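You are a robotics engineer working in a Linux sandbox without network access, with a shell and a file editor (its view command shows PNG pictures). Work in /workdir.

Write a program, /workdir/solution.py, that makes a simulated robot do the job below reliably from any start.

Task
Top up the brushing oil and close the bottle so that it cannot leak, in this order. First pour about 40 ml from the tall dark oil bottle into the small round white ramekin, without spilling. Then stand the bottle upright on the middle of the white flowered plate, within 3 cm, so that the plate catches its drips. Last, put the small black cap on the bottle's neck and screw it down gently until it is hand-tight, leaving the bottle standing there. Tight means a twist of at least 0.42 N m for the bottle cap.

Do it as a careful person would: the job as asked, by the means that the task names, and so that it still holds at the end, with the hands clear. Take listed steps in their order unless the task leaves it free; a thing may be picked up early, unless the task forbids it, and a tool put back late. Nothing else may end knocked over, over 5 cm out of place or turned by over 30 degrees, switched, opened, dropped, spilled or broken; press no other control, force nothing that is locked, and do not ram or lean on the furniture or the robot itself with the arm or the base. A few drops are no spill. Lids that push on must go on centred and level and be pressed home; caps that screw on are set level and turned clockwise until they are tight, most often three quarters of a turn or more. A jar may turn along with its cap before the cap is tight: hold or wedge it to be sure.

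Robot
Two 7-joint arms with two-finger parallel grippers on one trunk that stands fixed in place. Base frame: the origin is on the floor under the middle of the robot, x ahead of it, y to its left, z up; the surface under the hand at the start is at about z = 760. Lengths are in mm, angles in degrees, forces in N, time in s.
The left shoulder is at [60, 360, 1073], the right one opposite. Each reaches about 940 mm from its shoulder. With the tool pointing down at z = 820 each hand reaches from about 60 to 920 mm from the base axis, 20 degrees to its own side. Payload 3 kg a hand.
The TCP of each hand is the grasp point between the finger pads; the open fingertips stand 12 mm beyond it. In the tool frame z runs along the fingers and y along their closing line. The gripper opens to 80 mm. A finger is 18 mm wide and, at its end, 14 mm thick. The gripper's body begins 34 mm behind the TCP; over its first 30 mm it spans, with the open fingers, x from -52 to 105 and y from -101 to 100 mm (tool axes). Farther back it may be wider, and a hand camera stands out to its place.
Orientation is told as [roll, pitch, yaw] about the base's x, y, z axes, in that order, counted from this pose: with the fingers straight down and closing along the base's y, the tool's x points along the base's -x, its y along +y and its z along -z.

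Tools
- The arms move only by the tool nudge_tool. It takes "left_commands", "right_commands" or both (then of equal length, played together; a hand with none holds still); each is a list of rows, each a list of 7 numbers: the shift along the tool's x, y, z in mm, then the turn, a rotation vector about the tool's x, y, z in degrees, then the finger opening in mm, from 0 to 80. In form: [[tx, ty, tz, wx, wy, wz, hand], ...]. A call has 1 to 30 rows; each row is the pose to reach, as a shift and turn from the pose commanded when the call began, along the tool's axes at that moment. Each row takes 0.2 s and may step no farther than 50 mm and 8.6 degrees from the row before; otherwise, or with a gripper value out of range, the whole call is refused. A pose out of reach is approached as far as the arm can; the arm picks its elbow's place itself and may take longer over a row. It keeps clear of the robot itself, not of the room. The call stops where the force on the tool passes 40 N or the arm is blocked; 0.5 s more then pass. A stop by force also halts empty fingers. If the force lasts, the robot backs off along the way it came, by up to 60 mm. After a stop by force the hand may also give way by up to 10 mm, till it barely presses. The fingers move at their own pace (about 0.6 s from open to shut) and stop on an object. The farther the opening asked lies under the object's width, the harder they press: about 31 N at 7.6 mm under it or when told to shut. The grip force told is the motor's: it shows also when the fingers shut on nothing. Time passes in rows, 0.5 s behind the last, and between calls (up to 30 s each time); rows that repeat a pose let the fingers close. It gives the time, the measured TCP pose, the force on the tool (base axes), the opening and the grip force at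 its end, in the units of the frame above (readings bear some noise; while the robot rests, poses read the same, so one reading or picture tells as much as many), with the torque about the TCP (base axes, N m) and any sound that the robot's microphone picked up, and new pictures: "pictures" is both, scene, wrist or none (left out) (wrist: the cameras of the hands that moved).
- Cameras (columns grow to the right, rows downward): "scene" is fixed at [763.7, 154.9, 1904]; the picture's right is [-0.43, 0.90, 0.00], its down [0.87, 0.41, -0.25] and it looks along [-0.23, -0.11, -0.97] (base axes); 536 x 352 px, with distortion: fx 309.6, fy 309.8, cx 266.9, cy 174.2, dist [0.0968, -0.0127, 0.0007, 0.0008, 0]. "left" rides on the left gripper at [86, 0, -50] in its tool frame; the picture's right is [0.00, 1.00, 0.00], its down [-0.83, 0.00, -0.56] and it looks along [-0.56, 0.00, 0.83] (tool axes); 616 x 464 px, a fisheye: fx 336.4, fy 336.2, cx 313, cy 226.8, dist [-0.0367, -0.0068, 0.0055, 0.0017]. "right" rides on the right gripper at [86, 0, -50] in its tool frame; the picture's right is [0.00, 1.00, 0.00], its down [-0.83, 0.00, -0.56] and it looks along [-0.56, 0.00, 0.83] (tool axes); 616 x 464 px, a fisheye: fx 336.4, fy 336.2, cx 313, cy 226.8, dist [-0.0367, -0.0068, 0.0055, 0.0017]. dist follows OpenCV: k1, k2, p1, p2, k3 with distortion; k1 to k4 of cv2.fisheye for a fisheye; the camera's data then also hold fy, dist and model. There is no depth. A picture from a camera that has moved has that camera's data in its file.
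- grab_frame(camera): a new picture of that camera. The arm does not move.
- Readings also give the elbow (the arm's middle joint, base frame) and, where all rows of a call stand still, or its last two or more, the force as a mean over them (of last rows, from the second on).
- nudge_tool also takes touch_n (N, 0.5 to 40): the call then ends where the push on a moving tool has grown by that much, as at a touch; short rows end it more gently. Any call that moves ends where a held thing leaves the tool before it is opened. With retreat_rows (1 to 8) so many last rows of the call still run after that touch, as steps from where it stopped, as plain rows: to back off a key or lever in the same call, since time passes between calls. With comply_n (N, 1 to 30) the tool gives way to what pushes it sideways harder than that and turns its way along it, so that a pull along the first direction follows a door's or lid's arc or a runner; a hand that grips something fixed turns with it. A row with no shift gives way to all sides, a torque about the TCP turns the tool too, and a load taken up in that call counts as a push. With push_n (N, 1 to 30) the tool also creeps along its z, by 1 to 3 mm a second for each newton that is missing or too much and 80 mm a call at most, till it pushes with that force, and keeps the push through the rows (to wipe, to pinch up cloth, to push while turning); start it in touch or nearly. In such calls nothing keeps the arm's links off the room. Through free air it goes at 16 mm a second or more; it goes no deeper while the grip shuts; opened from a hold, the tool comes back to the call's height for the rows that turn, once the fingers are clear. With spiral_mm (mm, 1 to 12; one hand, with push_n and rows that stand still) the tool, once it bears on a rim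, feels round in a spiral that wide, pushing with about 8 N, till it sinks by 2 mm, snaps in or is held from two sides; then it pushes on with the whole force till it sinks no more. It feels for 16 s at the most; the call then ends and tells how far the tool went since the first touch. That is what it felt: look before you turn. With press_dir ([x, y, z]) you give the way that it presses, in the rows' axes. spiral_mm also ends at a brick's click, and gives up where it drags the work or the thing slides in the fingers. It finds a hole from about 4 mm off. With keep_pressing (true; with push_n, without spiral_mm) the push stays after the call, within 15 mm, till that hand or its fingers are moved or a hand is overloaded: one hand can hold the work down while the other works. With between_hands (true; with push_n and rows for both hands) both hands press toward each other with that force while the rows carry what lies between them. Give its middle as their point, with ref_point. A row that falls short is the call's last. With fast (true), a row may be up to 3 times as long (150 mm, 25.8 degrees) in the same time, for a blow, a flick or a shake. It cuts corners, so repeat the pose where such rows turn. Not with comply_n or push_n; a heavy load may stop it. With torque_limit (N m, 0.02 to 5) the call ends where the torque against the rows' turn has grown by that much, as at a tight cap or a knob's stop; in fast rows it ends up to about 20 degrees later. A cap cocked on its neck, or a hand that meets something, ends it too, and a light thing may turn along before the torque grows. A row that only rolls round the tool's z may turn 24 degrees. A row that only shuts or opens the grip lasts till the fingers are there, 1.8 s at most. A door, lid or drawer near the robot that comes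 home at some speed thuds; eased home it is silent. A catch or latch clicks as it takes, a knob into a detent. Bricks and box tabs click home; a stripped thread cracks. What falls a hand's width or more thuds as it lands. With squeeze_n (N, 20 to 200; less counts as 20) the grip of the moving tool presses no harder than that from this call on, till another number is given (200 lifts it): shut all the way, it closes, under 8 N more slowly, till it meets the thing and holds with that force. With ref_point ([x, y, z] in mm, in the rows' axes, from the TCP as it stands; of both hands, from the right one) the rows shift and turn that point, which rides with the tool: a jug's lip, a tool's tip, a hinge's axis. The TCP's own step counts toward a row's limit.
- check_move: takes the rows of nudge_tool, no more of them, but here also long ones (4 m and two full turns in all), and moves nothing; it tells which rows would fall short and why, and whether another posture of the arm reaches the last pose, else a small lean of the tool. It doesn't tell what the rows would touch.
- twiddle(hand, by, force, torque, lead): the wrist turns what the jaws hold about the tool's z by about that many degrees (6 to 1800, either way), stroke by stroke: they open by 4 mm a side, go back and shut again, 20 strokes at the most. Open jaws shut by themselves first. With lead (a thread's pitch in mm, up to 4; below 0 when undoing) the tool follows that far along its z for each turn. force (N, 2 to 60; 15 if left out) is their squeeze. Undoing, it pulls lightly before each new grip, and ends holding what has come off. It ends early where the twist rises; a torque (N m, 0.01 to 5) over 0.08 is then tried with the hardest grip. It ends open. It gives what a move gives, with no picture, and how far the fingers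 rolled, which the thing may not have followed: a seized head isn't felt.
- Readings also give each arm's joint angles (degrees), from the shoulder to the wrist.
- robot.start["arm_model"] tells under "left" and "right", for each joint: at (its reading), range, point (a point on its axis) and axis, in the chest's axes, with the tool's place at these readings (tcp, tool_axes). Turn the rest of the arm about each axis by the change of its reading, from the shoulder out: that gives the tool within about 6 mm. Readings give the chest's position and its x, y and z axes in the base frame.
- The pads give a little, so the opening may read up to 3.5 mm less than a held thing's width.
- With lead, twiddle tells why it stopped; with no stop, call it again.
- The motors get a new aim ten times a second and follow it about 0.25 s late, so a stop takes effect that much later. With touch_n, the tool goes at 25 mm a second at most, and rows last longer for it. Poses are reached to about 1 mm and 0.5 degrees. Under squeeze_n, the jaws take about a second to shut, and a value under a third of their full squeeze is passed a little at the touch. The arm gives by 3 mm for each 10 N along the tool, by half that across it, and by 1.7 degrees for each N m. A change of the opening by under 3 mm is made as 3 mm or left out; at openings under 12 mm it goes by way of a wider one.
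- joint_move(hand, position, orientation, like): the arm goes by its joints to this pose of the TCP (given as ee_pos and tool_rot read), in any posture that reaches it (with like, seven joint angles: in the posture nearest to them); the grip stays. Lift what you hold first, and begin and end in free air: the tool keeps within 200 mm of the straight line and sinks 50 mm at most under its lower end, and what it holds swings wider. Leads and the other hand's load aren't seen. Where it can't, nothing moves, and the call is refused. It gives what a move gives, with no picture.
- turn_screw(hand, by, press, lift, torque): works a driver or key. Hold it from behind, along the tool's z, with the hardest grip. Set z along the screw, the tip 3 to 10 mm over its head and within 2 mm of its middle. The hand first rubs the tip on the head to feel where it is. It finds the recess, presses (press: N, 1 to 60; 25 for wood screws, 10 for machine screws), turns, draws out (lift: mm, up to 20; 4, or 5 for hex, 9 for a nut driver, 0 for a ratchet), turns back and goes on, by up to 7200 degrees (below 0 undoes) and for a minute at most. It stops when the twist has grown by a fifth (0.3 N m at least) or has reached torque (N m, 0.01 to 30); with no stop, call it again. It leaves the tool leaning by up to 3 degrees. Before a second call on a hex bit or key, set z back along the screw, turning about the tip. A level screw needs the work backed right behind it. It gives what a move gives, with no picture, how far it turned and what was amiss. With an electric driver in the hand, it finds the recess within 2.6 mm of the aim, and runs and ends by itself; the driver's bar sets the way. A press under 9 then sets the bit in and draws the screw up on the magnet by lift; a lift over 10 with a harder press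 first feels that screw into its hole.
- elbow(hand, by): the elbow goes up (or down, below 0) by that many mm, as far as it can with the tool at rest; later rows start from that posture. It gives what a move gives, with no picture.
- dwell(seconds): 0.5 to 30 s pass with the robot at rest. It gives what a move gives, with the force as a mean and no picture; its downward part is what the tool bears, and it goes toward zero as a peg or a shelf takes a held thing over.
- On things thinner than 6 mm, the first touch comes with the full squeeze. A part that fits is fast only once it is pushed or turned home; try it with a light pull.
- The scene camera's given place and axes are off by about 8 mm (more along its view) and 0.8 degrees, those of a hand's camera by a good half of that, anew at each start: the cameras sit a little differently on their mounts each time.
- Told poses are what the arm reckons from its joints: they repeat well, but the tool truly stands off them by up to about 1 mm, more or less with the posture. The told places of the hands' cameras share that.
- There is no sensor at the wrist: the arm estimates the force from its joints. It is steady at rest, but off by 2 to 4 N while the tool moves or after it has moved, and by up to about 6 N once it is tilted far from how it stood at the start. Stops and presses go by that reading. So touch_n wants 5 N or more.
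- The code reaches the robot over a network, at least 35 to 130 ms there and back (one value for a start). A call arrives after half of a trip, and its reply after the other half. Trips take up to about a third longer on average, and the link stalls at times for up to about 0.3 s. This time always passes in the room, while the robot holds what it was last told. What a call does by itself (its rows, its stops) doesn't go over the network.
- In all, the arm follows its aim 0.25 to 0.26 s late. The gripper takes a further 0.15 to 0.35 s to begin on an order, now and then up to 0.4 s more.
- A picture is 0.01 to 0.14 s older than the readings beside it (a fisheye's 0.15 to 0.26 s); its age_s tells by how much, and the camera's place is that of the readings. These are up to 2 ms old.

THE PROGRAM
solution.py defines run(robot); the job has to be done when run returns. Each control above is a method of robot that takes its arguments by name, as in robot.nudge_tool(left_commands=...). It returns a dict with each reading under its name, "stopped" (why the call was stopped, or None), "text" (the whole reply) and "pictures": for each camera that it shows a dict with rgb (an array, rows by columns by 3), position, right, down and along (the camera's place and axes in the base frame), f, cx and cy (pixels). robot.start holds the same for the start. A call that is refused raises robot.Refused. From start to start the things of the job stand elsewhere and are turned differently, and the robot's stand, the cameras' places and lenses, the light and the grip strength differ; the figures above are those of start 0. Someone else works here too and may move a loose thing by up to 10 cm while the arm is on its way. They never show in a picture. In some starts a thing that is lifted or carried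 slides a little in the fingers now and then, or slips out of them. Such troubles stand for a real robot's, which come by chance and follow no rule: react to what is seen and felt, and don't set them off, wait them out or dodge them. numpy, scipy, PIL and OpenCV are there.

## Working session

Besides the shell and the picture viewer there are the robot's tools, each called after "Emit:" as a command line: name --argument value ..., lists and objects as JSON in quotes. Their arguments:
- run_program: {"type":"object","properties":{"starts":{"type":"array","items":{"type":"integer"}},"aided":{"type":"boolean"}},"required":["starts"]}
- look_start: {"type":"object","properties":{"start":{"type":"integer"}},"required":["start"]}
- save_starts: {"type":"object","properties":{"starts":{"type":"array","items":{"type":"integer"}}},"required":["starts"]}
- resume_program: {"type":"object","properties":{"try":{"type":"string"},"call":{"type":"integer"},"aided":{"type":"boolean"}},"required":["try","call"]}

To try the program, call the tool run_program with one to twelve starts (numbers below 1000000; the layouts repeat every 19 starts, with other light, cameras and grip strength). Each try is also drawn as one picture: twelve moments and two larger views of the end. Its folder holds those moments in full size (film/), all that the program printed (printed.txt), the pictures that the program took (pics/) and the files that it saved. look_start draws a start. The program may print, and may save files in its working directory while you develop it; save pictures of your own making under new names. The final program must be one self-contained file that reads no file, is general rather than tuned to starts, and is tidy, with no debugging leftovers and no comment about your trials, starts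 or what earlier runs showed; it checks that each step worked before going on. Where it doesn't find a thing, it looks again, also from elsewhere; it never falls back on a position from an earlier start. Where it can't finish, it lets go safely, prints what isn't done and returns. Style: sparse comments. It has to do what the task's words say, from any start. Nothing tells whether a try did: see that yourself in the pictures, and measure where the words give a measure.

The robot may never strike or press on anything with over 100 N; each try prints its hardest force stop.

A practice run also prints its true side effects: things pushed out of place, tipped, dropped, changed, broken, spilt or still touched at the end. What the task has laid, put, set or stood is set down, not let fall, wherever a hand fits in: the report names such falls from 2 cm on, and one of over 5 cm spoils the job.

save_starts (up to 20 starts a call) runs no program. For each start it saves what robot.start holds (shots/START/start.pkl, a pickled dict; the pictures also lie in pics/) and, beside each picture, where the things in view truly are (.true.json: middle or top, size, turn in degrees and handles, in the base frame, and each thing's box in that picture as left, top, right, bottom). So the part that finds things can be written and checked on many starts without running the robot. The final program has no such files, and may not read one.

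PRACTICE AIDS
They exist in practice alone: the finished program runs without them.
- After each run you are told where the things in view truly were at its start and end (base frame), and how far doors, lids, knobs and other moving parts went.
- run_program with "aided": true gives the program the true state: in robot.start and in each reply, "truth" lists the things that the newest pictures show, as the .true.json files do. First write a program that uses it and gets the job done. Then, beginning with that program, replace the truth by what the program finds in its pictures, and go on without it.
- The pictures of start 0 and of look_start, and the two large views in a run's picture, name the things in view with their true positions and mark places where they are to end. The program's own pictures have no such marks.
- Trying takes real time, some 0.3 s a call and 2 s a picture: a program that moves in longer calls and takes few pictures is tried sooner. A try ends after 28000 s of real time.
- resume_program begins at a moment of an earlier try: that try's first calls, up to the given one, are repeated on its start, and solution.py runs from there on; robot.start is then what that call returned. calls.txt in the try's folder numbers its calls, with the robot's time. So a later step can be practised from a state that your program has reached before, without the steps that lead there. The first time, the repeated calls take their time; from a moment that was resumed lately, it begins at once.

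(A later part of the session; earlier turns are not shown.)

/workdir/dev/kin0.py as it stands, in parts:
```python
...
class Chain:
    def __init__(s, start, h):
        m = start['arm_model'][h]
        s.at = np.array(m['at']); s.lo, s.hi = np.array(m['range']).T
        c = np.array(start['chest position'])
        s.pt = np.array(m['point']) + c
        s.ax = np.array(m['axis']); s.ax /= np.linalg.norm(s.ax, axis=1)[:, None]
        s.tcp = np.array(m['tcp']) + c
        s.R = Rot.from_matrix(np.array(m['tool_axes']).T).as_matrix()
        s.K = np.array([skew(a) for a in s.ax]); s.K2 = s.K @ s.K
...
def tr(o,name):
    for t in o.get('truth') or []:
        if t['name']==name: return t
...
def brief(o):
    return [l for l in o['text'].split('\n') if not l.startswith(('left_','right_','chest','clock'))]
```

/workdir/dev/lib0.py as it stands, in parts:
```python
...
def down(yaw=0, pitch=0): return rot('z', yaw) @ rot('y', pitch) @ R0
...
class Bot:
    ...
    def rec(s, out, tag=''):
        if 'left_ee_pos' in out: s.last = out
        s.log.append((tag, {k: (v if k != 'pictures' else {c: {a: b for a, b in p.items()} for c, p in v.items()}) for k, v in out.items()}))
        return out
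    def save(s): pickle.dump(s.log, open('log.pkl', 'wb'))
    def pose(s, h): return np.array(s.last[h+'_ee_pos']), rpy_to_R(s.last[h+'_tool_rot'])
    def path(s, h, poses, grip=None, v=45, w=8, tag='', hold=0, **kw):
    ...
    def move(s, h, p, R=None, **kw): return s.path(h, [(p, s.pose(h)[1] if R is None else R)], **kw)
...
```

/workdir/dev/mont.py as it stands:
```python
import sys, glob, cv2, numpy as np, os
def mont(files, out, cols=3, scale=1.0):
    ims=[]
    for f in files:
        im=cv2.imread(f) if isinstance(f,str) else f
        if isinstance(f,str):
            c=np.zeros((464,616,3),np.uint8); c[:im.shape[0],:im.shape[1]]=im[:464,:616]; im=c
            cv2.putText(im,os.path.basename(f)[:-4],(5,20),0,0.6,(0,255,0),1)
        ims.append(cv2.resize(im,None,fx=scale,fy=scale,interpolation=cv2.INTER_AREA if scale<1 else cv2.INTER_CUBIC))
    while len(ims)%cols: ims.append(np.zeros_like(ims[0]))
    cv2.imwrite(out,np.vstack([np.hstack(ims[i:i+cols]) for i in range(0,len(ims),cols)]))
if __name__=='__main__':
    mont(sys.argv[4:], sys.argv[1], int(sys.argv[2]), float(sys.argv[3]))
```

View /workdir/tmp/m.png

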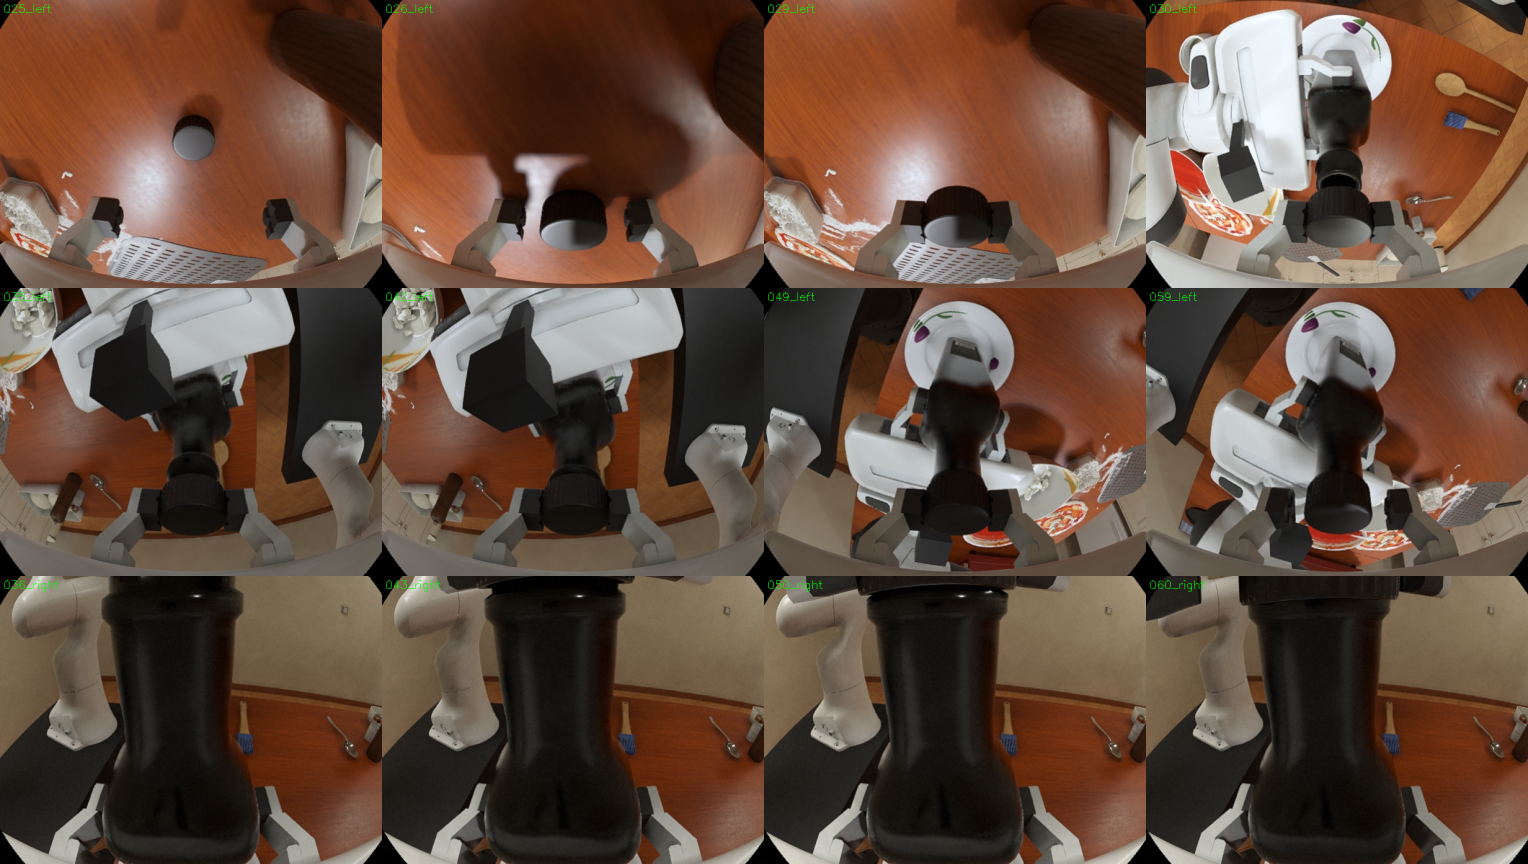

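```bash
cd /workdir && cat > dev/e7.py <<'EOF'
def run(robot):
    b = Bot(robot)
    def rep(tag):
        g=robot.grab_frame(camera='left'); t=tr(g,'bottle cap'); u=tr(g,'olive oil bottle')
        print(tag,o['left_ee_pos'][2],o['left_tool_rot'][2],o['left_contact_force'][2],'Tl',o['left_torque'][2],'Tr',o['right_torque'][2],t and (t['centre'][2],t['yaw'],u['yaw']),[x for x in brief(o) if 'allow' not in x])
    p,R=b.pose('left')
    b.move('left',p,R,grip=48,hold=3)
    o=b.move('left',p,down(-100),w=20); o=b.move('left',p,down(30),w=20); rep('open')
    o=b.move('left',p,down(30),grip=0,hold=4); rep('shut')
    for k in range(22):
        o=b.rec(robot.nudge_tool(left_commands=[[0,0,0.04*i,0,0,4*i,0] for i in range(1,3)])); rep('turn')
    o=b.move('left',*b.pose('left'),grip=48,hold=3); rep('open')
    b.save()
EOF
cat dev/lib0.py dev/kin0.py dev/e7.py > solution.py; grep twiddle runs/008_start0/calls.txt
```

```text
46 84.7 s twiddle
```

Emit:
resume_program --try "008_start0" --call 45 --aided true

```text
start 0: the program ran to its end; ended at 92 s after 52 calls; force stops 0; side effects: oil bottle is still touched; picture: runs/009_start0/film.png
truly, at the start (base frame, mm): olive oil bottle middle [745.0, 185.0, 913.0], turned -22.0 degrees; oil dish middle [384.0, -246.0, 783.0], turned 65.0 degrees; plate top [385.0, 54.0, 765.0], turned -171.0 degrees
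truly, at the end (base frame, mm): olive oil bottle middle [386.0, 53.0, 918.0], turned 10.0 degrees; bottle cap middle [386.0, 53.0, 1066.0], turned 24.0 degrees; flowered plate middle [385.0, 54.0, 769.0], turned -170.0 degrees; mozzarella crumb middle [626.0, -120.0, 772.0], turned -82.0 degrees; mozzarella piece middle [632.0, -145.0, 794.0], turned -80.0 degrees; mozzarella piece middle [649.0, -115.0, 790.0], turned -100.0 degrees; mozzarella piece middle [634.0, -169.0, 795.0], turned -87.0 degrees; mozzarella piece middle [653.0, -142.0, 791.0], turned -92.0 degrees; mozzarella crumb middle [689.0, -74.0, 773.0], turned -75.0 degrees; wooden spoon middle [370.0, 400.0, 768.0], turned -90.0 degrees; mozzarella piece middle [663.0, -135.0, 778.0], turned -104.0 degrees; mozzarella crumb middle [677.0, -113.0, 769.0], turned -88.0 degrees; square bowl middle [684.0, -135.0, 804.0], turned -90.0 degrees; mozzarella piece middle [671.0, -163.0, 801.0], turned -56.0 degrees; mozzarella piece middle [647.0, -185.0, 784.0], turned -98.0 degrees; mozzarella piece middle [664.0, -192.0, 805.0], turned -89.0 degrees
open 1071.4 30.1 -0.6 Tl 0.05 Tr -0.4 (1067.0, 96.0, 10.0) []
shut 1071.9 29.4 -0.5 Tl 0.09 Tr -0.36 (1067.0, 96.0, 10.0) []
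turn 1071.8 21.4 0.4 Tl 0.11 Tr -0.31 (1067.0, 88.0, 10.0) []
turn 1071.7 13.5 -1.5 Tl 0.1 Tr -0.28 (1066.0, 80.0, 10.0) []
turn 1071.6 5.3 -1.0 Tl -0.02 Tr -0.26 (1066.0, 72.0, 10.0) []
turn 1071.5 -2.8 -0.2 Tl -0.02 Tr -0.26 (1066.0, 64.0, 10.0) []
turn 1071.4 -10.6 -0.4 Tl 0.11 Tr -0.45 (1066.0, 56.0, 10.0) []
turn 1071.3 -18.4 -0.5 Tl 0.27 Tr -0.53 (1066.0, 48.0, 10.0) []
turn 1071.3 -26.1 -2.7 Tl 0.6 Tr -0.74 (1066.0, 41.0, 9.0) []
turn 1071.3 -33.7 -0.3 Tl 0.84 Tr -0.76 (1066.0, 35.0, 9.0) []
turn 1071.3 -41.7 0.1 Tl 0.28 Tr -0.69 (1066.0, 35.0, 9.0) []
turn 1071.3 -49.3 -0.6 Tl 0.66 Tr -0.85 (1066.0, 28.0, 9.0) []
turn 1071.2 -57.0 0.4 Tl 0.84 Tr -1.02 (1066.0, 22.0, 9.0) []
turn 1071.2 -65.3 0.7 Tl 0.77 Tr -0.86 (1066.0, 22.0, 9.0) []
turn 1071.3 -73.8 -1.9 Tl 0.53 Tr -0.74 (1066.0, 23.0, 9.0) []
turn 1071.3 -81.2 2.4 Tl 0.81 Tr -0.96 (1066.0, 22.0, 9.0) []
turn 1071.1 -89.4 3.6 Tl 0.87 Tr -1.02 (1066.0, 22.0, 9.0) []
turn 1071.0 -97.8 2.6 Tl 0.7 Tr -0.96 (1066.0, 22.0, 9.0) []
turn 1070.9 -105.6 2.7 Tl 0.65 Tr -0.88 (1066.0, 23.0, 9.0) []
turn 1070.9 -113.4 1.2 Tl 0.68 Tr -1.01 (1066.0, 22.0, 9.0) []
turn 1070.8 -121.5 2.3 Tl 0.69 Tr -0.89 (1066.0, 22.0, 9.0) []
turn 1070.6 -129.9 1.0 Tl 0.59 Tr -0.77 (1066.0, 23.0, 9.0) []
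turn 1070.6 -137.2 3.8 Tl 0.87 Tr -1.19 (1066.0, 22.0, 9.0) []
turn 1070.5 -145.7 2.8 Tl 0.7 Tr -1.09 (1066.0, 22.0, 9.0) []
open 1070.1 -146.7 0.5 Tl 0.0 Tr -0.42 (1066.0, 24.0, 10.0) []
```

```bash
cd /workdir && cat > dev/e8.py <<'EOF'
SURVEY=[{'left':((520,200,1220),0,25),'right':((440,-330,1220),0,25)},
        {'left':((740,270,1200),-85,5),'right':((700,-380,1200),75,5)},
        {'left':((520,300,1170),-35,-15),'right':((430,-430,1150),40,-15)}]
def run(robot):
    b = Bot(robot); b.rec(robot.start,'start')
    for st in SURVEY:
        d={}
        for h,(p,yaw,pitch) in st.items():
            p0,Ra=b.pose(h); d[h]=np.r_[Ra.T@(p-p0),Rot.from_matrix(Ra.T@down(yaw,pitch)).as_rotvec(degrees=True)]
        n=int(max(max(np.linalg.norm(v[:3])/45,np.linalg.norm(v[3:])/8) for v in d.values()))+1
        o=b.rec(robot.nudge_tool(pictures='both',**{h+'_commands':[[*map(float,v*min(i,n)/n),80] for i in range(1,n+4)] for h,v in d.items()}),'survey')
        if o['stopped']: print(o['stopped'])
    b.save()
EOF
cat dev/lib0.py dev/kin0.py dev/e8.py > solution.py
```

```text
(no output)
```

Emit:
run_program --starts '[20,21,22,27,34,35]' --aided true

```text
start 20: the program ran to its end; ended at 8 s after 3 calls; force stops 0; side effects: none; picture: runs/010_start20/film.png
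truly, at the start (base frame, mm): olive oil bottle middle [811.0, -42.0, 913.0], turned 139.0 degrees; oil dish middle [440.0, -475.0, 783.0], turned 171.0 degrees; plate top [442.0, -88.0, 765.0], turned -10.0 degrees; mozzarella piece middle [582.0, -344.0, 794.0], turned -80.0 degrees; mozzarella piece middle [584.0, -369.0, 795.0], turned -87.0 degrees; mozzarella piece middle [621.0, -363.0, 801.0], turned -56.0 degrees; mozzarella piece middle [614.0, -392.0, 805.0], turned -89.0 degrees; mozzarella piece middle [599.0, -314.0, 790.0], turned -100.0 degrees; mozzarella piece middle [603.0, -342.0, 791.0], turned -92.0 degrees; square bowl middle [634.0, -335.0, 804.0], turned -90.0 degrees; mozzarella piece middle [597.0, -385.0, 784.0], turned -98.0 degrees; mozzarella piece middle [638.0, -398.0, 798.0], turned -91.0 degrees; mozzarella piece middle [613.0, -335.0, 778.0], turned -104.0 degrees; mozzarella piece middle [628.0, -363.0, 786.0], turned -84.0 degrees; mozzarella piece middle [660.0, -370.0, 795.0], turned -106.0 degrees
truly, at the end (base frame, mm): olive oil bottle middle [811.0, -42.0, 913.0], turned 139.0 degrees; oil dish middle [440.0, -475.0, 783.0], turned 171.0 degrees; plate top [442.0, -88.0, 765.0], turned -10.0 degrees; mozzarella piece middle [584.0, -369.0, 795.0], turned -87.0 degrees; mozzarella piece middle [614.0, -392.0, 805.0], turned -89.0 degrees; mozzarella piece middle [582.0, -344.0, 794.0], turned -80.0 degrees; mozzarella piece middle [621.0, -363.0, 801.0], turned -56.0 degrees; mozzarella piece middle [597.0, -385.0, 784.0], turned -98.0 degrees; mozzarella piece middle [603.0, -342.0, 791.0], turned -92.0 degrees; mozzarella piece middle [638.0, -398.0, 798.0], turned -91.0 degrees; mozzarella piece middle [599.0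, -314.0, 790.0], turned -100.0 degrees; square bowl middle [634.0, -335.0, 804.0], turned -90.0 degrees; mozzarella piece middle [628.0, -363.0, 786.0], turned -84.0 degrees; mozzarella piece middle [613.0, -335.0, 778.0], turned -104.0 degrees; mozzarella piece middle [660.0, -370.0, 795.0], turned -106.0 degrees; pastry brush middle [400.0, 220.0, 766.0], turned -90.0 degrees

start 21: the program ran to its end; ended at 8 s after 3 calls; force stops 0; side effects: none; picture: runs/010_start21/film.png
truly, at the start (base frame, mm): olive oil bottle middle [832.0, -59.0, 913.0], turned -128.0 degrees; oil dish middle [380.0, -202.0, 783.0], turned 36.0 degrees; plate top [606.0, 11.0, 765.0], turned -155.0 degrees
truly, at the end (base frame, mm): olive oil bottle middle [832.0, -59.0, 913.0], turned -128.0 degrees; oil dish middle [380.0, -202.0, 783.0], turned 36.0 degrees; plate top [606.0, 11.0, 765.0], turned -155.0 degrees; mozzarella piece middle [584.0, -319.0, 795.0], turned -87.0 degrees; mozzarella piece middle [613.0, -342.0, 805.0], turned -89.0 degrees; mozzarella piece middle [582.0, -295.0, 794.0], turned -80.0 degrees; mozzarella piece middle [621.0, -313.0, 801.0], turned -56.0 degrees; mozzarella piece middle [597.0, -335.0, 784.0], turned -98.0 degrees; mozzarella piece middle [638.0, -348.0, 798.0], turned -91.0 degrees; pastry brush middle [400.0, 270.0, 766.0], turned -90.0 degrees; mozzarella piece middle [603.0, -292.0, 791.0], turned -92.0 degrees; mozzarella piece middle [625.0, -339.0, 785.0], turned -95.0 degrees; pepper mill middle [770.0, 190.0, 850.0], turned -90.0 degrees; mozzarella piece middle [628.0, -313.0, 786.0], turned -84.0 degrees; square bowl middle [634.0, -285.0, 804.0], turned -90.0 degrees; mozzarella piece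 middle [599.0, -265.0, 790.0], turned -100.0 degrees

start 22: the program ran to its end; ended at 8 s after 3 calls; force stops 0; side effects: none; picture: runs/010_start22/film.png
truly, at the start (base frame, mm): olive oil bottle middle [761.0, -32.0, 913.0], turned 8.0 degrees; oil dish middle [228.0, -378.0, 783.0], turned 108.0 degrees; plate top [304.0, -152.0, 765.0], turned -9.0 degrees; mozzarella piece middle [532.0, -344.0, 794.0], turned -80.0 degrees; mozzarella piece middle [571.0, -363.0, 801.0], turned -56.0 degrees; mozzarella piece middle [564.0, -392.0, 805.0], turned -89.0 degrees; mozzarella piece middle [534.0, -369.0, 795.0], turned -87.0 degrees; mozzarella piece middle [553.0, -342.0, 791.0], turned -92.0 degrees; square bowl middle [584.0, -335.0, 804.0], turned -90.0 degrees; mozzarella piece middle [549.0, -314.0, 790.0], turned -100.0 degrees; mozzarella piece middle [588.0, -398.0, 798.0], turned -91.0 degrees
truly, at the end (base frame, mm): olive oil bottle middle [761.0, -32.0, 913.0], turned 8.0 degrees; oil dish middle [228.0, -378.0, 783.0], turned 108.0 degrees; plate top [304.0, -152.0, 765.0], turned -9.0 degrees; mozzarella piece middle [564.0, -392.0, 805.0], turned -89.0 degrees; mozzarella piece middle [534.0, -369.0, 795.0], turned -87.0 degrees; mozzarella piece middle [532.0, -344.0, 794.0], turned -80.0 degrees; mozzarella piece middle [571.0, -363.0, 801.0], turned -56.0 degrees; mozzarella piece middle [588.0, -398.0, 798.0], turned -91.0 degrees; mozzarella piece middle [547.0, -385.0, 784.0], turned -98.0 degrees; mozzarella piece middle [553.0, -342.0, 791.0], turned -92.0 degrees; mozzarella piece middle [575.0, -389.0, 785.0], turned -95.0 degrees; square bowl middle [584.0, -335.0, 804.0], turned -90.0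 degrees; mozzarella piece middle [578.0, -363.0, 786.0], turned -84.0 degrees; mozzarella piece middle [549.0, -314.0, 790.0], turned -100.0 degrees; mozzarella piece middle [610.0, -370.0, 795.0], turned -106.0 degrees; mozzarella piece middle [563.0, -335.0, 778.0], turned -104.0 degrees

start 27: the program ran to its end; ended at 8 s after 3 calls; force stops 0; side effects: none; picture: runs/010_start27/film.png
truly, at the start (base frame, mm): olive oil bottle middle [873.0, -68.0, 913.0], turned -44.0 degrees; oil dish middle [334.0, -337.0, 783.0], turned 130.0 degrees; plate top [372.0, -63.0, 765.0], turned -97.0 degrees
truly, at the end (base frame, mm): olive oil bottle middle [873.0, -68.0, 913.0], turned -44.0 degrees; oil dish middle [334.0, -337.0, 783.0], turned 130.0 degrees; plate top [372.0, -63.0, 765.0], turned -97.0 degrees; pastry brush middle [450.0, 270.0, 766.0], turned -90.0 degrees; mozzarella piece middle [634.0, -319.0, 795.0], turned -87.0 degrees; mozzarella piece middle [664.0, -342.0, 805.0], turned -89.0 degrees; mozzarella piece middle [632.0, -294.0, 794.0], turned -80.0 degrees; wooden spoon middle [370.0, 250.0, 768.0], turned -90.0 degrees; mozzarella piece middle [647.0, -335.0, 784.0], turned -98.0 degrees; mozzarella piece middle [671.0, -313.0, 801.0], turned -56.0 degrees; mozzarella piece middle [688.0, -348.0, 798.0], turned -91.0 degrees; mozzarella piece middle [653.0, -292.0, 791.0], turned -92.0 degrees

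start 34: the program ran to its end; ended at 8 s after 3 calls; force stops 0; side effects: none; picture: runs/010_start34/film.png
truly, at the start (base frame, mm): olive oil bottle middle [699.0, 67.0, 913.0], turned -53.0 degrees; oil dish middle [430.0, -299.0, 783.0], turned -10.0 degrees; plate top [500.0, 0.0, 765.0], turned -90.0 degrees; mozzarella piece middle [582.0, -295.0, 794.0], turned -80.0 degrees
truly, at the end (base frame, mm): olive oil bottle middle [699.0, 67.0, 913.0], turned -53.0 degrees; oil dish middle [430.0, -299.0, 783.0], turned -10.0 degrees; plate top [500.0, 0.0, 765.0], turned -90.0 degrees; mozzarella piece middle [584.0, -319.0, 795.0], turned -87.0 degrees; mozzarella piece middle [613.0, -342.0, 805.0], turned -89.0 degrees; mozzarella piece middle [582.0, -295.0, 794.0], turned -80.0 degrees; mozzarella piece middle [621.0, -313.0, 801.0], turned -56.0 degrees; mozzarella piece middle [597.0, -335.0, 784.0], turned -98.0 degrees; mozzarella piece middle [638.0, -348.0, 798.0], turned -91.0 degrees; mozzarella piece middle [603.0, -292.0, 791.0], turned -92.0 degrees; pastry brush middle [400.0, 270.0, 766.0], turned -90.0 degrees; pepper mill middle [770.0, 190.0, 850.0], turned -90.0 degrees; mozzarella piece middle [628.0, -313.0, 786.0], turned -84.0 degrees; square bowl middle [634.0, -285.0, 804.0], turned -90.0 degrees; mozzarella piece middle [599.0, -265.0, 790.0], turned -100.0 degrees; mozzarella piece middle [660.0, -320.0, 795.0], turned -106.0 degrees

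start 35: the program ran to its end; ended at 8 s after 3 calls; force stops 0; side effects: none; picture: runs/010_start35/film.png
truly, at the start (base frame, mm): olive oil bottle middle [833.0, -80.0, 913.0], turned 14.0 degrees; oil dish middle [314.0, 33.0, 783.0], turned 12.0 degrees; plate top [525.0, 12.0, 765.0], turned -60.0 degrees
truly, at the end (base frame, mm): olive oil bottle middle [833.0, -80.0, 913.0], turned 14.0 degrees; oil dish middle [314.0, 33.0, 783.0], turned 12.0 degrees; plate top [525.0, 12.0, 765.0], turned -60.0 degrees; mozzarella piece middle [584.0, -319.0, 795.0], turned -87.0 degrees; mozzarella piece middle [614.0, -342.0, 805.0], turned -89.0 degrees; mozzarella piece middle [582.0, -294.0, 794.0], turned -80.0 degrees; mozzarella piece middle [621.0, -313.0, 801.0], turned -56.0 degrees; mozzarella piece middle [597.0, -335.0, 784.0], turned -98.0 degrees; mozzarella piece middle [638.0, -348.0, 798.0], turned -91.0 degrees; mozzarella piece middle [603.0, -292.0, 791.0], turned -92.0 degrees; pastry brush middle [400.0, 270.0, 766.0], turned -90.0 degrees; pepper mill middle [770.0, 190.0, 850.0], turned -90.0 degrees; mozzarella piece middle [628.0, -313.0, 786.0], turned -84.0 degrees; square bowl middle [634.0, -285.0, 804.0], turned -90.0 degrees; mozzarella piece middle [599.0, -264.0, 790.0], turned -100.0 degrees; mozzarella piece middle [660.0, -320.0, 795.0], turned -106.0 degrees
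```

```bash
cd /workdir; python3 dev/mont.py tmp/m.png 3 0.75 $(ls runs/010_start22/pics/*left.png | tail -3) $(ls runs/010_start22/pics/*right.png | tail -3)
```

```text
(no output)
```

View /workdir/tmp/m.png

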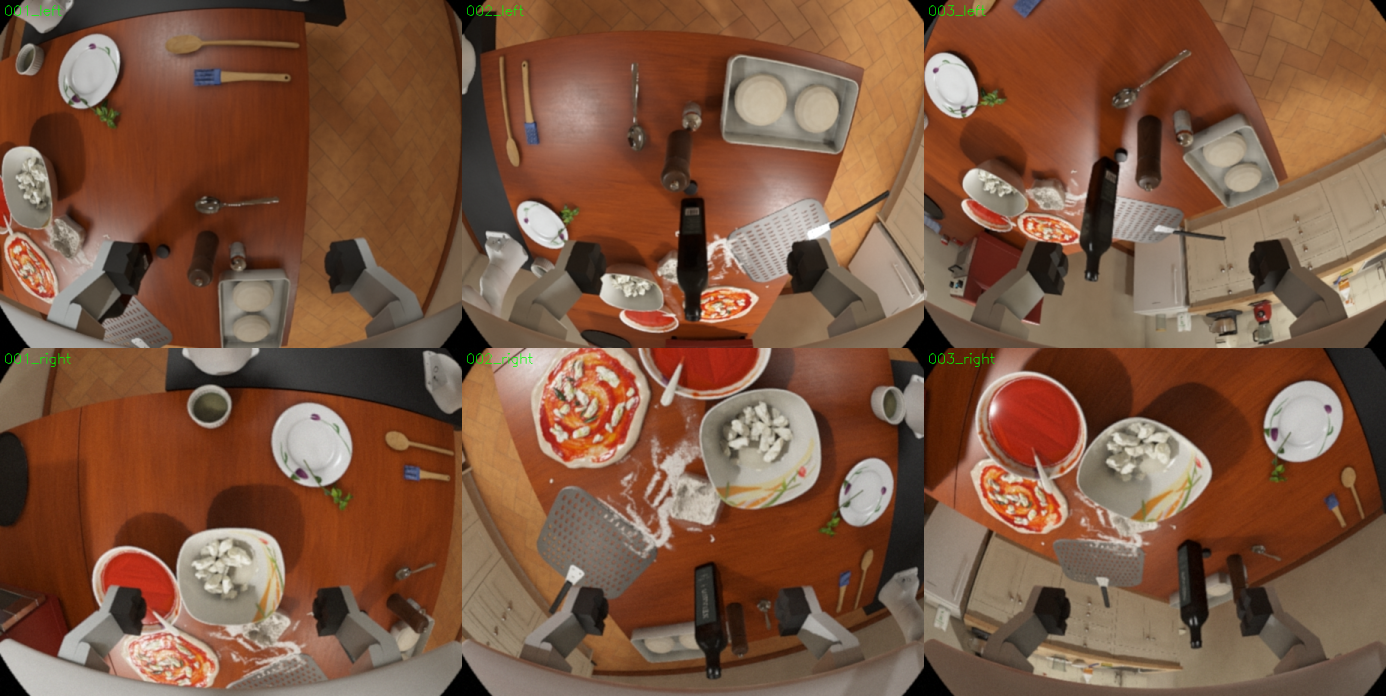

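```bash
mkdir -p /workdir/src && cd /workdir && cat > src/a_head.py <<'EOF'
"""Pour 40 ml of oil into the ramekin, stand the bottle on the plate and screw its cap on.

The right hand carries and holds the bottle. The left hand watches the pour and works the cap.
Lengths are in mm and angles in degrees, in the base frame unless a name says otherwise.
"""
import itertools
import warnings

import cv2
import numpy as np
from scipy import ndimage
from scipy.optimize import least_squares
from scipy.spatial.transform import Rotation

HANDS = ("left", "right")
UP = np.array([0.0, 0.0, 1.0])
TABLE = 760.0
AREA = ((100.0, 1100.0), (-750.0, 550.0))


class Unfinished(Exception):
    pass


# ---------------------------------------------------------------- geometry

def turn(axis, degrees):
    return Rotation.from_euler(axis, degrees, degrees=True).as_matrix()


def from_rotvec(degrees):
    return Rotation.from_rotvec(np.asarray(degrees, float), degrees=True).as_matrix()


def to_rotvec(R):
    return Rotation.from_matrix(R).as_rotvec(degrees=True)


def norm(v):
    return np.linalg.norm(v, axis=-1)


def unit(v):
    return v / np.maximum(norm(v), 1e-9)[..., None]


def bearing(v):
    return float(np.degrees(np.arctan2(v[1], v[0])))


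def toward(degrees):
    return turn("z", degrees)[:, 0]


def wrap(degrees, period=360.0):
    return (degrees + period / 2) % period - period / 2


def at_height(p, z):
    return np.array([p[0], p[1], z], float)


def downward(yaw=0.0, pitch=0.0):
    return turn("z", yaw) @ turn("y", pitch) @ np.diag([-1.0, 1.0, -1.0])


def sideways(heading):
    """Fingers level and pointing along the heading, camera on top."""
    return turn("z", heading) @ np.array([[0.0, 0.0, 1.0], [0.0, -1.0, 0.0], [1.0, 0.0, 0.0]])


def ring(centre, radius, angles):
    a = np.radians(angles)
    return np.asarray(centre, float) + radius * np.stack([np.cos(a), np.sin(a), 0 * a], -1)


def grid(step, z, area=AREA):
    x, y = np.meshgrid(np.arange(*area[0], step), np.arange(*area[1], step), indexing="ij")
    return np.stack([x, y, np.full_like(x, z)], -1)


def around(p, reach):
    return (p[0] - reach, p[0] + reach), (p[1] - reach, p[1] + reach)


EOF
cat > src/b_view.py <<'EOF'
# ---------------------------------------------------------------- cameras

class View:
    """A picture with its camera; mount is that camera's shared correction (turn, shift)."""

    def __init__(self, name, picture, mount, opening=80.0):
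        self.name, self.mount = name, mount
        self.rgb = np.asarray(picture["rgb"]).astype(np.float32)
        self.told_place = np.array(picture["position"], float)
        self.told_axes = Rotation.from_matrix(
            np.array([picture[k] for k in ("right", "down", "along")], float).T).as_matrix()
        self.focal = np.array([picture["f"], picture.get("fy", picture["f"])], float)
        self.middle = np.array([picture["cx"], picture["cy"]], float)
        self.fisheye = picture.get("model") == "fisheye"
        self.dist = np.zeros(5)
        self.dist[:len(picture.get("dist", []))] = picture.get("dist", [])
        self.clear = self._clear_mask(opening)
        self.features = None

    def frame(self, mount=None):
        mount = self.mount if mount is None else mount
        return self.told_place + self.told_axes @ mount[3:], self.told_axes @ from_rotvec(mount[:3])

    @property
    def place(self):
        return self.frame()[0]

    def _pixels(self, local):
        x, y, z = np.moveaxis(local, -1, 0)
        k = self.dist
        if self.fisheye:
            r = np.maximum(np.hypot(x, y), 1e-9)
            t = np.arctan2(r, z)
            t2 = t * t
            scale = t * (1 + t2 * (k[0] + t2 * (k[1] + t2 * (k[2] + t2 * k[3])))) / r
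            u, v = x * scale, y * scale
        else:
            z = np.maximum(z, 0.6 * np.hypot(x, y) + 1e-9)
            x, y = x / z, y / z
            r2 = x * x + y * y
            scale = 1 + r2 * (k[0] + r2 * (k[1] + r2 * k[4]))
            u = x * scale + 2 * k[2] * x * y + k[3] * (r2 + 2 * x * x)
            v = y * scale + k[2] * (r2 + 2 * y * y) + 2 * k[3] * x * y
        return np.stack([u, v], -1) * self.focal + self.middle

    def project(self, points):
        place, axes = self.frame()
        return self._pixels((np.asarray(points, float) - place) @ axes)

    def local_rays(self, pixels):
        flat = ((np.asarray(pixels, float) - self.middle) / self.focal).reshape(-1, 1, 2)
        if self.fisheye:
            xy = cv2.fisheye.undistortPoints(flat, np.eye(3), self.dist[:4])
        else:
            xy = cv2.undistortPoints(flat, np.eye(3), self.dist)
        return unit(np.c_[xy[:, 0], np.ones(len(xy))])

    def _clear_mask(self, opening):
        """Pixels that show the room, not the lens's dark corners or the camera's own hand."""
        rows, cols = self.rgb.shape[:2]
        mask = np.zeros((rows, cols), np.uint8)
        mask[3:-3, 3:-3] = 1
        if self.name in HANDS:
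            v, u = np.mgrid[:rows, :cols]
            mask[np.hypot(u - self.middle[0], v - self.middle[1]) > self.focal[0]] = 0
            blocks = [((-12, 12), (side * (opening / 2 - 7), side * (opening / 2 + 19)), (-12, 17)) for side in (-1, 1)]
            blocks += [((-13, 15), (side * (opening / 2 - 3), side * (opening / 2 + 31)), (-40, -8)) for side in (-1, 1)]
            blocks += [((-20, 20), (y, y + 20), (-60, -29)) for y in range(-110, 110, 20)]
            for block in blocks:
                corners = (np.array(list(itertools.product(*block))) - LENS) @ LENS_AXES
                cv2.fillConvexPoly(mask, cv2.convexHull(self._pixels(corners).astype(np.int32)), 0)
        return mask.astype(np.float32)

    def sample(self, image, pixels):
        """Values of an image at pixels of any shape, and whether each lies in clear view."""
        shape = pixels.shape[:-1]
        count = int(np.prod(shape))
        where = np.zeros((count // 1024 + 1, 1024, 2), np.float32)
        where.reshape(-1, 2)[:count] = np.clip(pixels.reshape(-1, 2), -50, 5000)
        values, clear = (cv2.remap(i, where, None, cv2.INTER_LINEAR) for i in (image, self.clear))
        values = values.reshape(-1, *image.shape[2:])[:count].reshape(*shape, *image.shape[2:])
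        return values, clear.ravel()[:count].reshape(shape) > 0.99

    def look_up(self, image, points):
        return self.sample(image, self.project(points))


LENS = np.array([86.0, 0.0, -50.0])
LENS_AXES = np.array([[0.0, 1.0, 0.0], [-0.827, 0.0, -0.562], [-0.562, 0.0, 0.827]]).T
LENS_TILT = 34.2


def table_features(view):
    if view.features is None:
        height = view.place[2] - TABLE
        step = float(np.clip(0.8 * height / view.focal[0], 0.4, 2.0))
        near = around(view.place, 1.7 * height)
        area = [(max(a[0], b[0]), min(a[1] + 100, b[1])) for a, b in zip(AREA, near)]
        points = grid(step, TABLE + 10, area)
        grey, clear = view.look_up(view.rgb @ np.float32([0.3, 0.5, 0.2]), points)
        usable = cv2.erode(clear.astype(np.uint8), np.ones((15, 15), np.uint8))
        sift = cv2.SIFT_create(1500, contrastThreshold=0.015)
        keys, descriptors = sift.detectAndCompute(np.clip(grey, 0, 255).astype(np.uint8), usable)
        keep = [i for i, key in enumerate(keys) if key.size < 14]
        spots = points[0, 0] + step * np.array([[keys[i].pt[1] - 0.25, keys[i].pt[0] - 0.25, 0] for i in keep]).reshape(-1, 3)
        view.features = (view.local_rays(view.project(spots)), descriptors[keep]) if len(keep) > 5 else ()
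    return view.features


def ray_miss(frame_a, rays_a, frame_b, rays_b):
    """Angle by which paired rays miss each other, and where they nearly meet."""
    a, b, base = rays_a @ frame_a[1].T, rays_b @ frame_b[1].T, frame_b[0] - frame_a[0]
    n = np.cross(a, b)
    nn = np.maximum((n * n).sum(1), 1e-9)
    along_a, along_b = (np.cross(base, b) * n).sum(1) / nn, (np.cross(base, a) * n).sum(1) / nn
    return n @ base / np.sqrt(nn) / np.hypot(along_a, along_b), frame_a[0] + a * along_a[:, None]


class Calibration:
    """Finds how the cameras really sit on their mounts from details seen in several pictures."""

    def __init__(self):
        self.mounts = {name: np.zeros(6) for name in (*HANDS, "scene")}
        self.views, self.pairs = [], []

    def add(self, views):
        for view in views:
            if not table_features(view):
                continue
            for k, other in enumerate(self.views):
                if norm(other.place - view.place) > 60:
                    self._match(k, other, view)
            self.views.append(view)
        self._solve()

    def _match(self, k, other, view):
        (rays_a, desc_a), (rays_b, desc_b) = other.features, view.features
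        found = cv2.BFMatcher().knnMatch(desc_a, desc_b, k=2)
        good = np.array([(m.queryIdx, m.trainIdx) for m, n in found if m.distance < 0.72 * n.distance])
        if len(good) >= 4:
            a, b = rays_a[good[:, 0]], rays_b[good[:, 1]]
            miss, point = ray_miss(other.frame(), a, view.frame(), b)
            fits = (abs(miss) < 0.04) & (abs(point[:, 2] - TABLE - 20) < 60)
            if fits.sum() >= 4:
                self.pairs.append((k, len(self.views), a[fits][:80], b[fits][:80]))

    def _solve(self):
        names = list(self.mounts)
        spread = np.array([[0.35] * 3 + [3.0] * 3] * 2 + [[0.7] * 3 + [8.0] * 3]
                          + [[0.06] * 3 + [0.5] * 3] * len(self.views))

        def residuals(x):
            mounts = x.reshape(-1, 6) * spread
            frames = [v.frame(mounts[names.index(v.name)] + own) for v, own in zip(self.views, mounts[3:])]
            misses = [ray_miss(frames[i], a, frames[j], b)[0] / 0.0012 for i, j, a, b in self.pairs]
            miss = np.concatenate(misses + [np.zeros(0)])
            return np.r_[np.sign(miss) * soft * np.sqrt(np.log1p((miss / soft) ** 2)), x]

        x = np.zeros(spread.size)
        for soft in (8.0, 1.0):
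            x = least_squares(residuals, x, max_nfev=10).x
        for name, mount in zip(names, x.reshape(-1, 6) * spread):
            self.mounts[name][:] = mount


EOF
cat > dev/off.py <<'EOF'
import glob, pickle, time, sys, os
for f in sorted(glob.glob('/workdir/src/[a-y]*.py')): exec(compile(open(f).read(), f, 'exec'))
sys.path.insert(0,'/workdir/dev')
from mont import mont
np.set_printoptions(precision=2, suppress=True, linewidth=200)
def load(run, cal=None):
    log = pickle.load(open(f'/workdir/runs/{run}/log.pkl','rb')); cal = cal or Calibration(); views=[]; truth={}; last=None
    for tag,o in log:
        if 'clock' in o: last=o
        for t in o.get('truth') or []: truth[t['name']]=t
        for n,p in o.get('pictures',{}).items():
            v=View(n,p,cal.mounts[n],last.get(n+'_gripper_width',80) if last else 80); v.tag=tag; v.truth=dict(truth); v.o=last; views.append(v)
    return cal,views,truth
def bgr(v): return np.ascontiguousarray(v.rgb[...,::-1]).astype(np.uint8)
def dots(im,px,col=(0,255,0),s=1,o=(0,0)):
    for u,w in np.reshape(px,(-1,2)):
        if np.isfinite(u) and abs(u)<5000 and abs(w)<5000: cv2.circle(im,(int(((u-o[0]+.5)*s-.5)*16),int(((w-o[1]+.5)*s-.5)*16)),12,col,-1,cv2.LINE_AA,4)
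    return im
def crop(v,c,r,s,gain=1):
    o=np.round(c).astype(int)-r
    im=cv2.warpAffine(np.clip(255*(bgr(v)/255.)**(1/gain),0,255).astype(np.uint8),np.float32([[s,0,(-o[0]+.5)*s-.5],[0,s,(-o[1]+.5)*s-.5]]),(int(2*r*s),int(2*r*s)),flags=cv2.INTER_CUBIC)
    return im,o
EOF
cat > dev/t3.py <<'EOF'
exec(open('dev/off.py').read())
ims=[]
for s in [20,21,22,27,34,35]:
    cal,views,truth=load(f'010_start{s}')
    use=[v for v in views if v.name!='scene']+[[v for v in views if v.name=='scene'][-1]]
    t=time.time(); cal.add(use); print(s,round(time.time()-t,1),sum(len(p[2]) for p in cal.pairs),len(cal.pairs),cal.mounts['left'],cal.mounts['right'],cal.mounts['scene'])
    for h in HANDS:
        v=[v for v in views if v.name==h][0]
        p=np.array(v.o[h+'_ee_pos']); R=Rotation.from_euler('xyz',v.o[h+'_tool_rot'],degrees=True).as_matrix()@downward()
        yy=np.r_[np.arange(-60,-32,0.2),np.arange(32,60,0.2)]; z,y=np.meshgrid(np.arange(20,-15,-0.2),yy,indexing='ij')
        im=v.look_up(v.rgb,p+np.stack([0*y+9,y,z],-1)@R.T)[0]; im=(255*(im[...,::-1]/255)**0.6).astype(np.uint8).copy()
        im[40,:]=im[:,100]=im[:,180]=(0,255,0); ims.append(im)
mont(ims,'tmp/m.png',4)
EOF
python3 dev/t3.py
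```

```text
20 4.7 1023 35 [-0.02  0.21  0.25 -1.31  3.94 -5.93] [-0.22  0.01  0.25  1.19  1.73  2.62] [-0.56  0.41 -0.63  1.28  1.15 -9.09]
21 4.5 1129 35 [-0.22  0.14  0.04  2.56  2.31 -6.28] [0.03 0.13 0.23 2.37 2.89 1.23] [ -0.32   0.38   0.23  -1.6   -1.56 -11.04]
22 4.2 1061 30 [-0.14  0.47  0.2  -0.68  0.36  3.02] [ 0.1   0.16  0.13  3.2   0.59 -7.  ] [-0.06 -0.07 -1.01 -5.96  1.31  5.47]
27 4.2 747 29 [  0.18  -0.01   0.4   -0.95  -3.42 -11.43] [-0.14  0.03  0.18  3.89  2.12  4.94] [-0.15  0.31  0.25 -3.74 -4.7   8.5 ]
34 4.9 1238 36 [ 0.27  0.01  0.01  0.06  1.73 -8.41] [-0.08 -0.26 -0.16  0.7  -4.62  3.46] [-0.32  0.12  0.14 -3.68 -1.62 -8.55]
35 4.8 993 34 [ 0.12  0.37  0.12 -2.58  2.53 -0.24] [-0.41  0.82  0.11  3.27 -0.4  -2.77] [-0.42 -0.07 -0.35  1.06  2.85  4.27]
```

View /workdir/tmp/m.png

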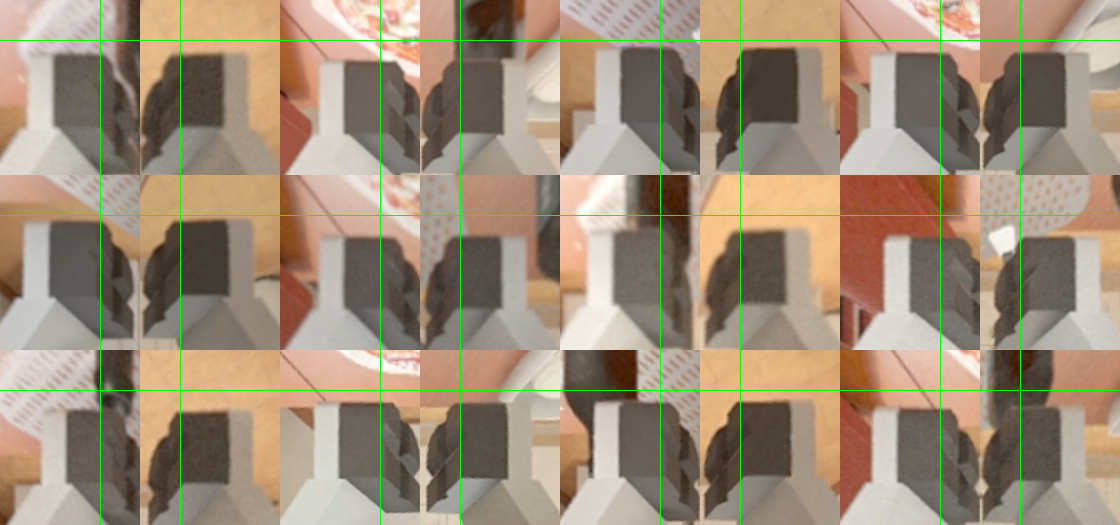

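```bash
cd /workdir && python3 - <<'EOF'
s=open('src/b_view.py').read()
s=s.replace('''    def __init__(self, name, picture, mount, opening=80.0):
        self.name, self.mount = name, mount
''','''    def __init__(self, name, picture, mount, readings):
        self.name, self.mount = name, mount
        self.tool = tool_pose(readings, name) if name in HANDS else None
        self.opening = readings.get(f"{name}_gripper_width")
''').replace("self.clear = self._clear_mask(opening)","self.clear = self._clear_mask(self.opening)")
s=s.replace('''def table_features(view):''','''def peak(values):
    """Index of the largest value, refined between its neighbours."""
    i = int(np.clip(np.argmax(values), 1, len(values) - 2))
    a, b, c = values[i - 1:i + 2]
    return i + float(np.clip(0.5 * (a - c) / min(a - 2 * b + c, -1e-9), -1, 1))


def pad_corners(view):
    """Rays to the outer rear corners of the black finger pads, and those corners' true places."""
    p, R = view.tool
    light = np.log(view.rgb.mean(2) + 8)
    step, rays, places = 0.25, [], []
    offsets = np.arange(-24, 24, step)
    dz, dy = np.meshgrid(offsets, offsets, indexing="ij")

    def mean_over(image, ys, zs):
        box = ((dy > ys[0]) & (dy < ys[1]) & (dz > zs[0]) & (dz < zs[1])).astype(np.float32)
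        return cv2.filter2D(image, -1, box / box.sum())

    for side in (-1, 1):
        def place(y, z):
            local = np.broadcast_arrays(PAD_CORNER[0], side * (view.opening / 2 + PAD_CORNER[1] + y), PAD_CORNER[2] + z)
            return p + np.stack(local, -1) @ R.T

        flat = view.look_up(light, place(dy, dz))[0]
        pad = mean_over(flat, (-6, -0.5), (1, 12))
        rough = np.sqrt(np.maximum(mean_over(flat * flat, (-6, -0.5), (1, 12)) - pad * pad, 0))
        beside, behind = mean_over(flat, (0.5, 3.5), (1, 12)) - pad, mean_over(flat, (-3, 2), (-3, -0.5)) - pad
        score = np.minimum(beside, behind) + 0.3 * (beside + behind) - 2 * rough - 9 * (np.hypot(dy, dz) > 17)
        i, j = np.unravel_index(np.argmax(score), score.shape)
        if score[i, j] < 0.15:
            return None
        y, z, fine = offsets[j], offsets[i], np.arange(-2.5, 2.5, 0.1)
        for _ in range(2):
            across = view.look_up(view.rgb, place(y + fine[:, None], z + np.arange(2, 10)))[0].mean((1, 2))
            y += fine[0] + 0.1 * peak(ndimage.gaussian_filter1d(across, 3, order=1))
            along = view.look_up(view.rgb, place(y + np.arange(-3.5, -0.9, 0.5), z + fine[:, None]))[0].mean((1, 2))
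            z += fine[0] + 0.1 * peak(-ndimage.gaussian_filter1d(along, 3, order=1))
        rays.append(view.local_rays(view.project(place(y, z)))[0])
        places.append(place(0, 0))
    return np.array(rays), np.array(places)


def table_features(view):''')
s=s.replace("LENS_TILT = 34.2\n","LENS_TILT = 34.2\nPAD_CORNER = (8.8, 9.5, -5.6)\n")
open('src/b_view.py','w').write(s)
s=open('src/a_head.py').read()
s=s.replace('''def ring(''','''def tool_pose(readings, hand):
    R = Rotation.from_euler("xyz", readings[f"{hand}_tool_rot"], degrees=True).as_matrix() @ downward()
    return np.array(readings[f"{hand}_ee_pos"], float), R


def ring(''')
open('src/a_head.py','w').write(s)
s=open('dev/off.py').read()
s=s.replace("last.get(n+'_gripper_width',80) if last else 80)","last)")
open('dev/off.py','w').write(s)
EOF
cat > dev/t4.py <<'EOF'
exec(open('dev/off.py').read())
res=[];ims=[]
def intool(v,r):
    p,R=v.tool; c,A=v.frame(); c=R.T@(c-p); d=r[0]@A.T@R
    return c+d*((PAD_CORNER[0]-c[0])/d[:,0])[:,None], c, to_rotvec(LENS_AXES.T@R.T@A)
for f in sorted(glob.glob('shots/*/start.pkl')):
    st=pickle.load(open(f,'rb'))
    for h in HANDS:
        v=View(h,st['pictures'][h],np.zeros(6),st); r=pad_corners(v)
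        if r is None: print(f,h,'none'); continue
        P,c,w=intool(v,r); res.append([(P[1,1]-P[0,1])/2-40,P[:,1].mean(),P[:,2].mean(),P[1,2]-P[0,2],*c,*w])
        px=v._pixels(r[0])
        for k in (0,1):
            im,o=crop(v,px[k],20,2); ims.append(dots(im,px[k],s=2,o=o))
res=np.array(res); print(res.mean(0),res.std(0),len(res))
mont(ims[:80],'tmp/m.png',16)
for run in ['002_start0','007_start0','010_start22']:
  cal,views,truth=load(run)
  for v in views:
    if v.name=='left':
        r=pad_corners(v)
        if r: P,c,w=intool(v,r); print(run,v.opening,P[:,1:].ravel(),c,w)
EOF
python3 dev/t4.py
```

```text
[  9.21   0.24  -4.92   0.47  86.2   -0.01 -50.62  -0.01  -0.     0.01] [2.46 2.88 4.43 3.54 0.69 0.83 0.6  0.06 0.06 0.06] 40
002_start0 80.0 [-48.96  -3.36  45.56  -3.62] [ 86.01  -0.94 -51.25] [-0.04  0.03 -0.04]
002_start0 80.0 [-48.78  -3.04  45.56  -3.4 ] [ 85.81  -0.69 -50.85] [-0.03 -0.03  0.04]
002_start0 80.0 [-47.64  -3.8   46.84  -3.91] [ 85.87   0.18 -51.05] [-0.04  0.06 -0.02]
002_start0 80.0 [-47.88  -4.97  45.94  -3.86] [ 85.43  -0.18 -51.04] [-0.09 -0.02 -0.08]
002_start0 80.0 [-48.23  -4.51  45.86  -3.45] [ 85.65  -0.41 -50.83] [-0.03  0.03 -0.03]
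002_start0 80.0 [-48.23  -4.53  45.73  -4.01] [ 85.53  -0.4  -50.93] [-0.01 -0.01 -0.04]
002_start0 80.0 [-48.46  -3.26  45.78  -3.39] [ 85.75  -0.54 -50.9 ] [-0.03  0.02 -0.  ]
002_start0 80.0 [-48.06  -3.08  46.27  -3.25] [ 85.81  -0.01 -50.75] [-0.05 -0.02  0.01]
007_start0 80.0 [-48.    -3.32  45.98  -4.18] [ 85.56  -0.15 -51.3 ] [-0.02 -0.03 -0.01]
007_start0 55.0 [-36.28  -3.3   33.9   -7.99] [ 85.62  -0.43 -51.15] [-0.12  0.02  0.02]
007_start0 32.8 [-25.69  -2.99  23.43  -3.6 ] [ 85.68  -0.29 -50.95] [-0.05 -0.06 -0.01]
007_start0 32.8 [-25.45  -3.45  23.45  -4.21] [ 85.38  -0.18 -51.26] [-0.04 -0.03  0.  ]
007_start0 32.6 [-26.13  -3.48  23.04  -3.44] [ 85.9   -0.82 -51.2 ] [-0.05 -0.02 -0.05]
010_start22 80.1 [-51.85  -5.76  51.38  -4.37] [ 86.9   -0.15 -50.9 ] [-0.15  0.03  0.03]
010_start22 80.1 [-51.98  -5.67  50.98  -4.78] [ 86.79  -0.41 -50.78] [-0.13  0.02 -0.05]
010_start22 80.1 [-51.75  -7.47  50.5   -5.48] [ 86.06  -0.72 -51.14] [-0.02  0.09  0.01]
010_start22 80.1 [-51.76  -6.87  50.43  -5.63] [ 86.08  -0.56 -51.16] [-0.08  0.06  0.07]
```

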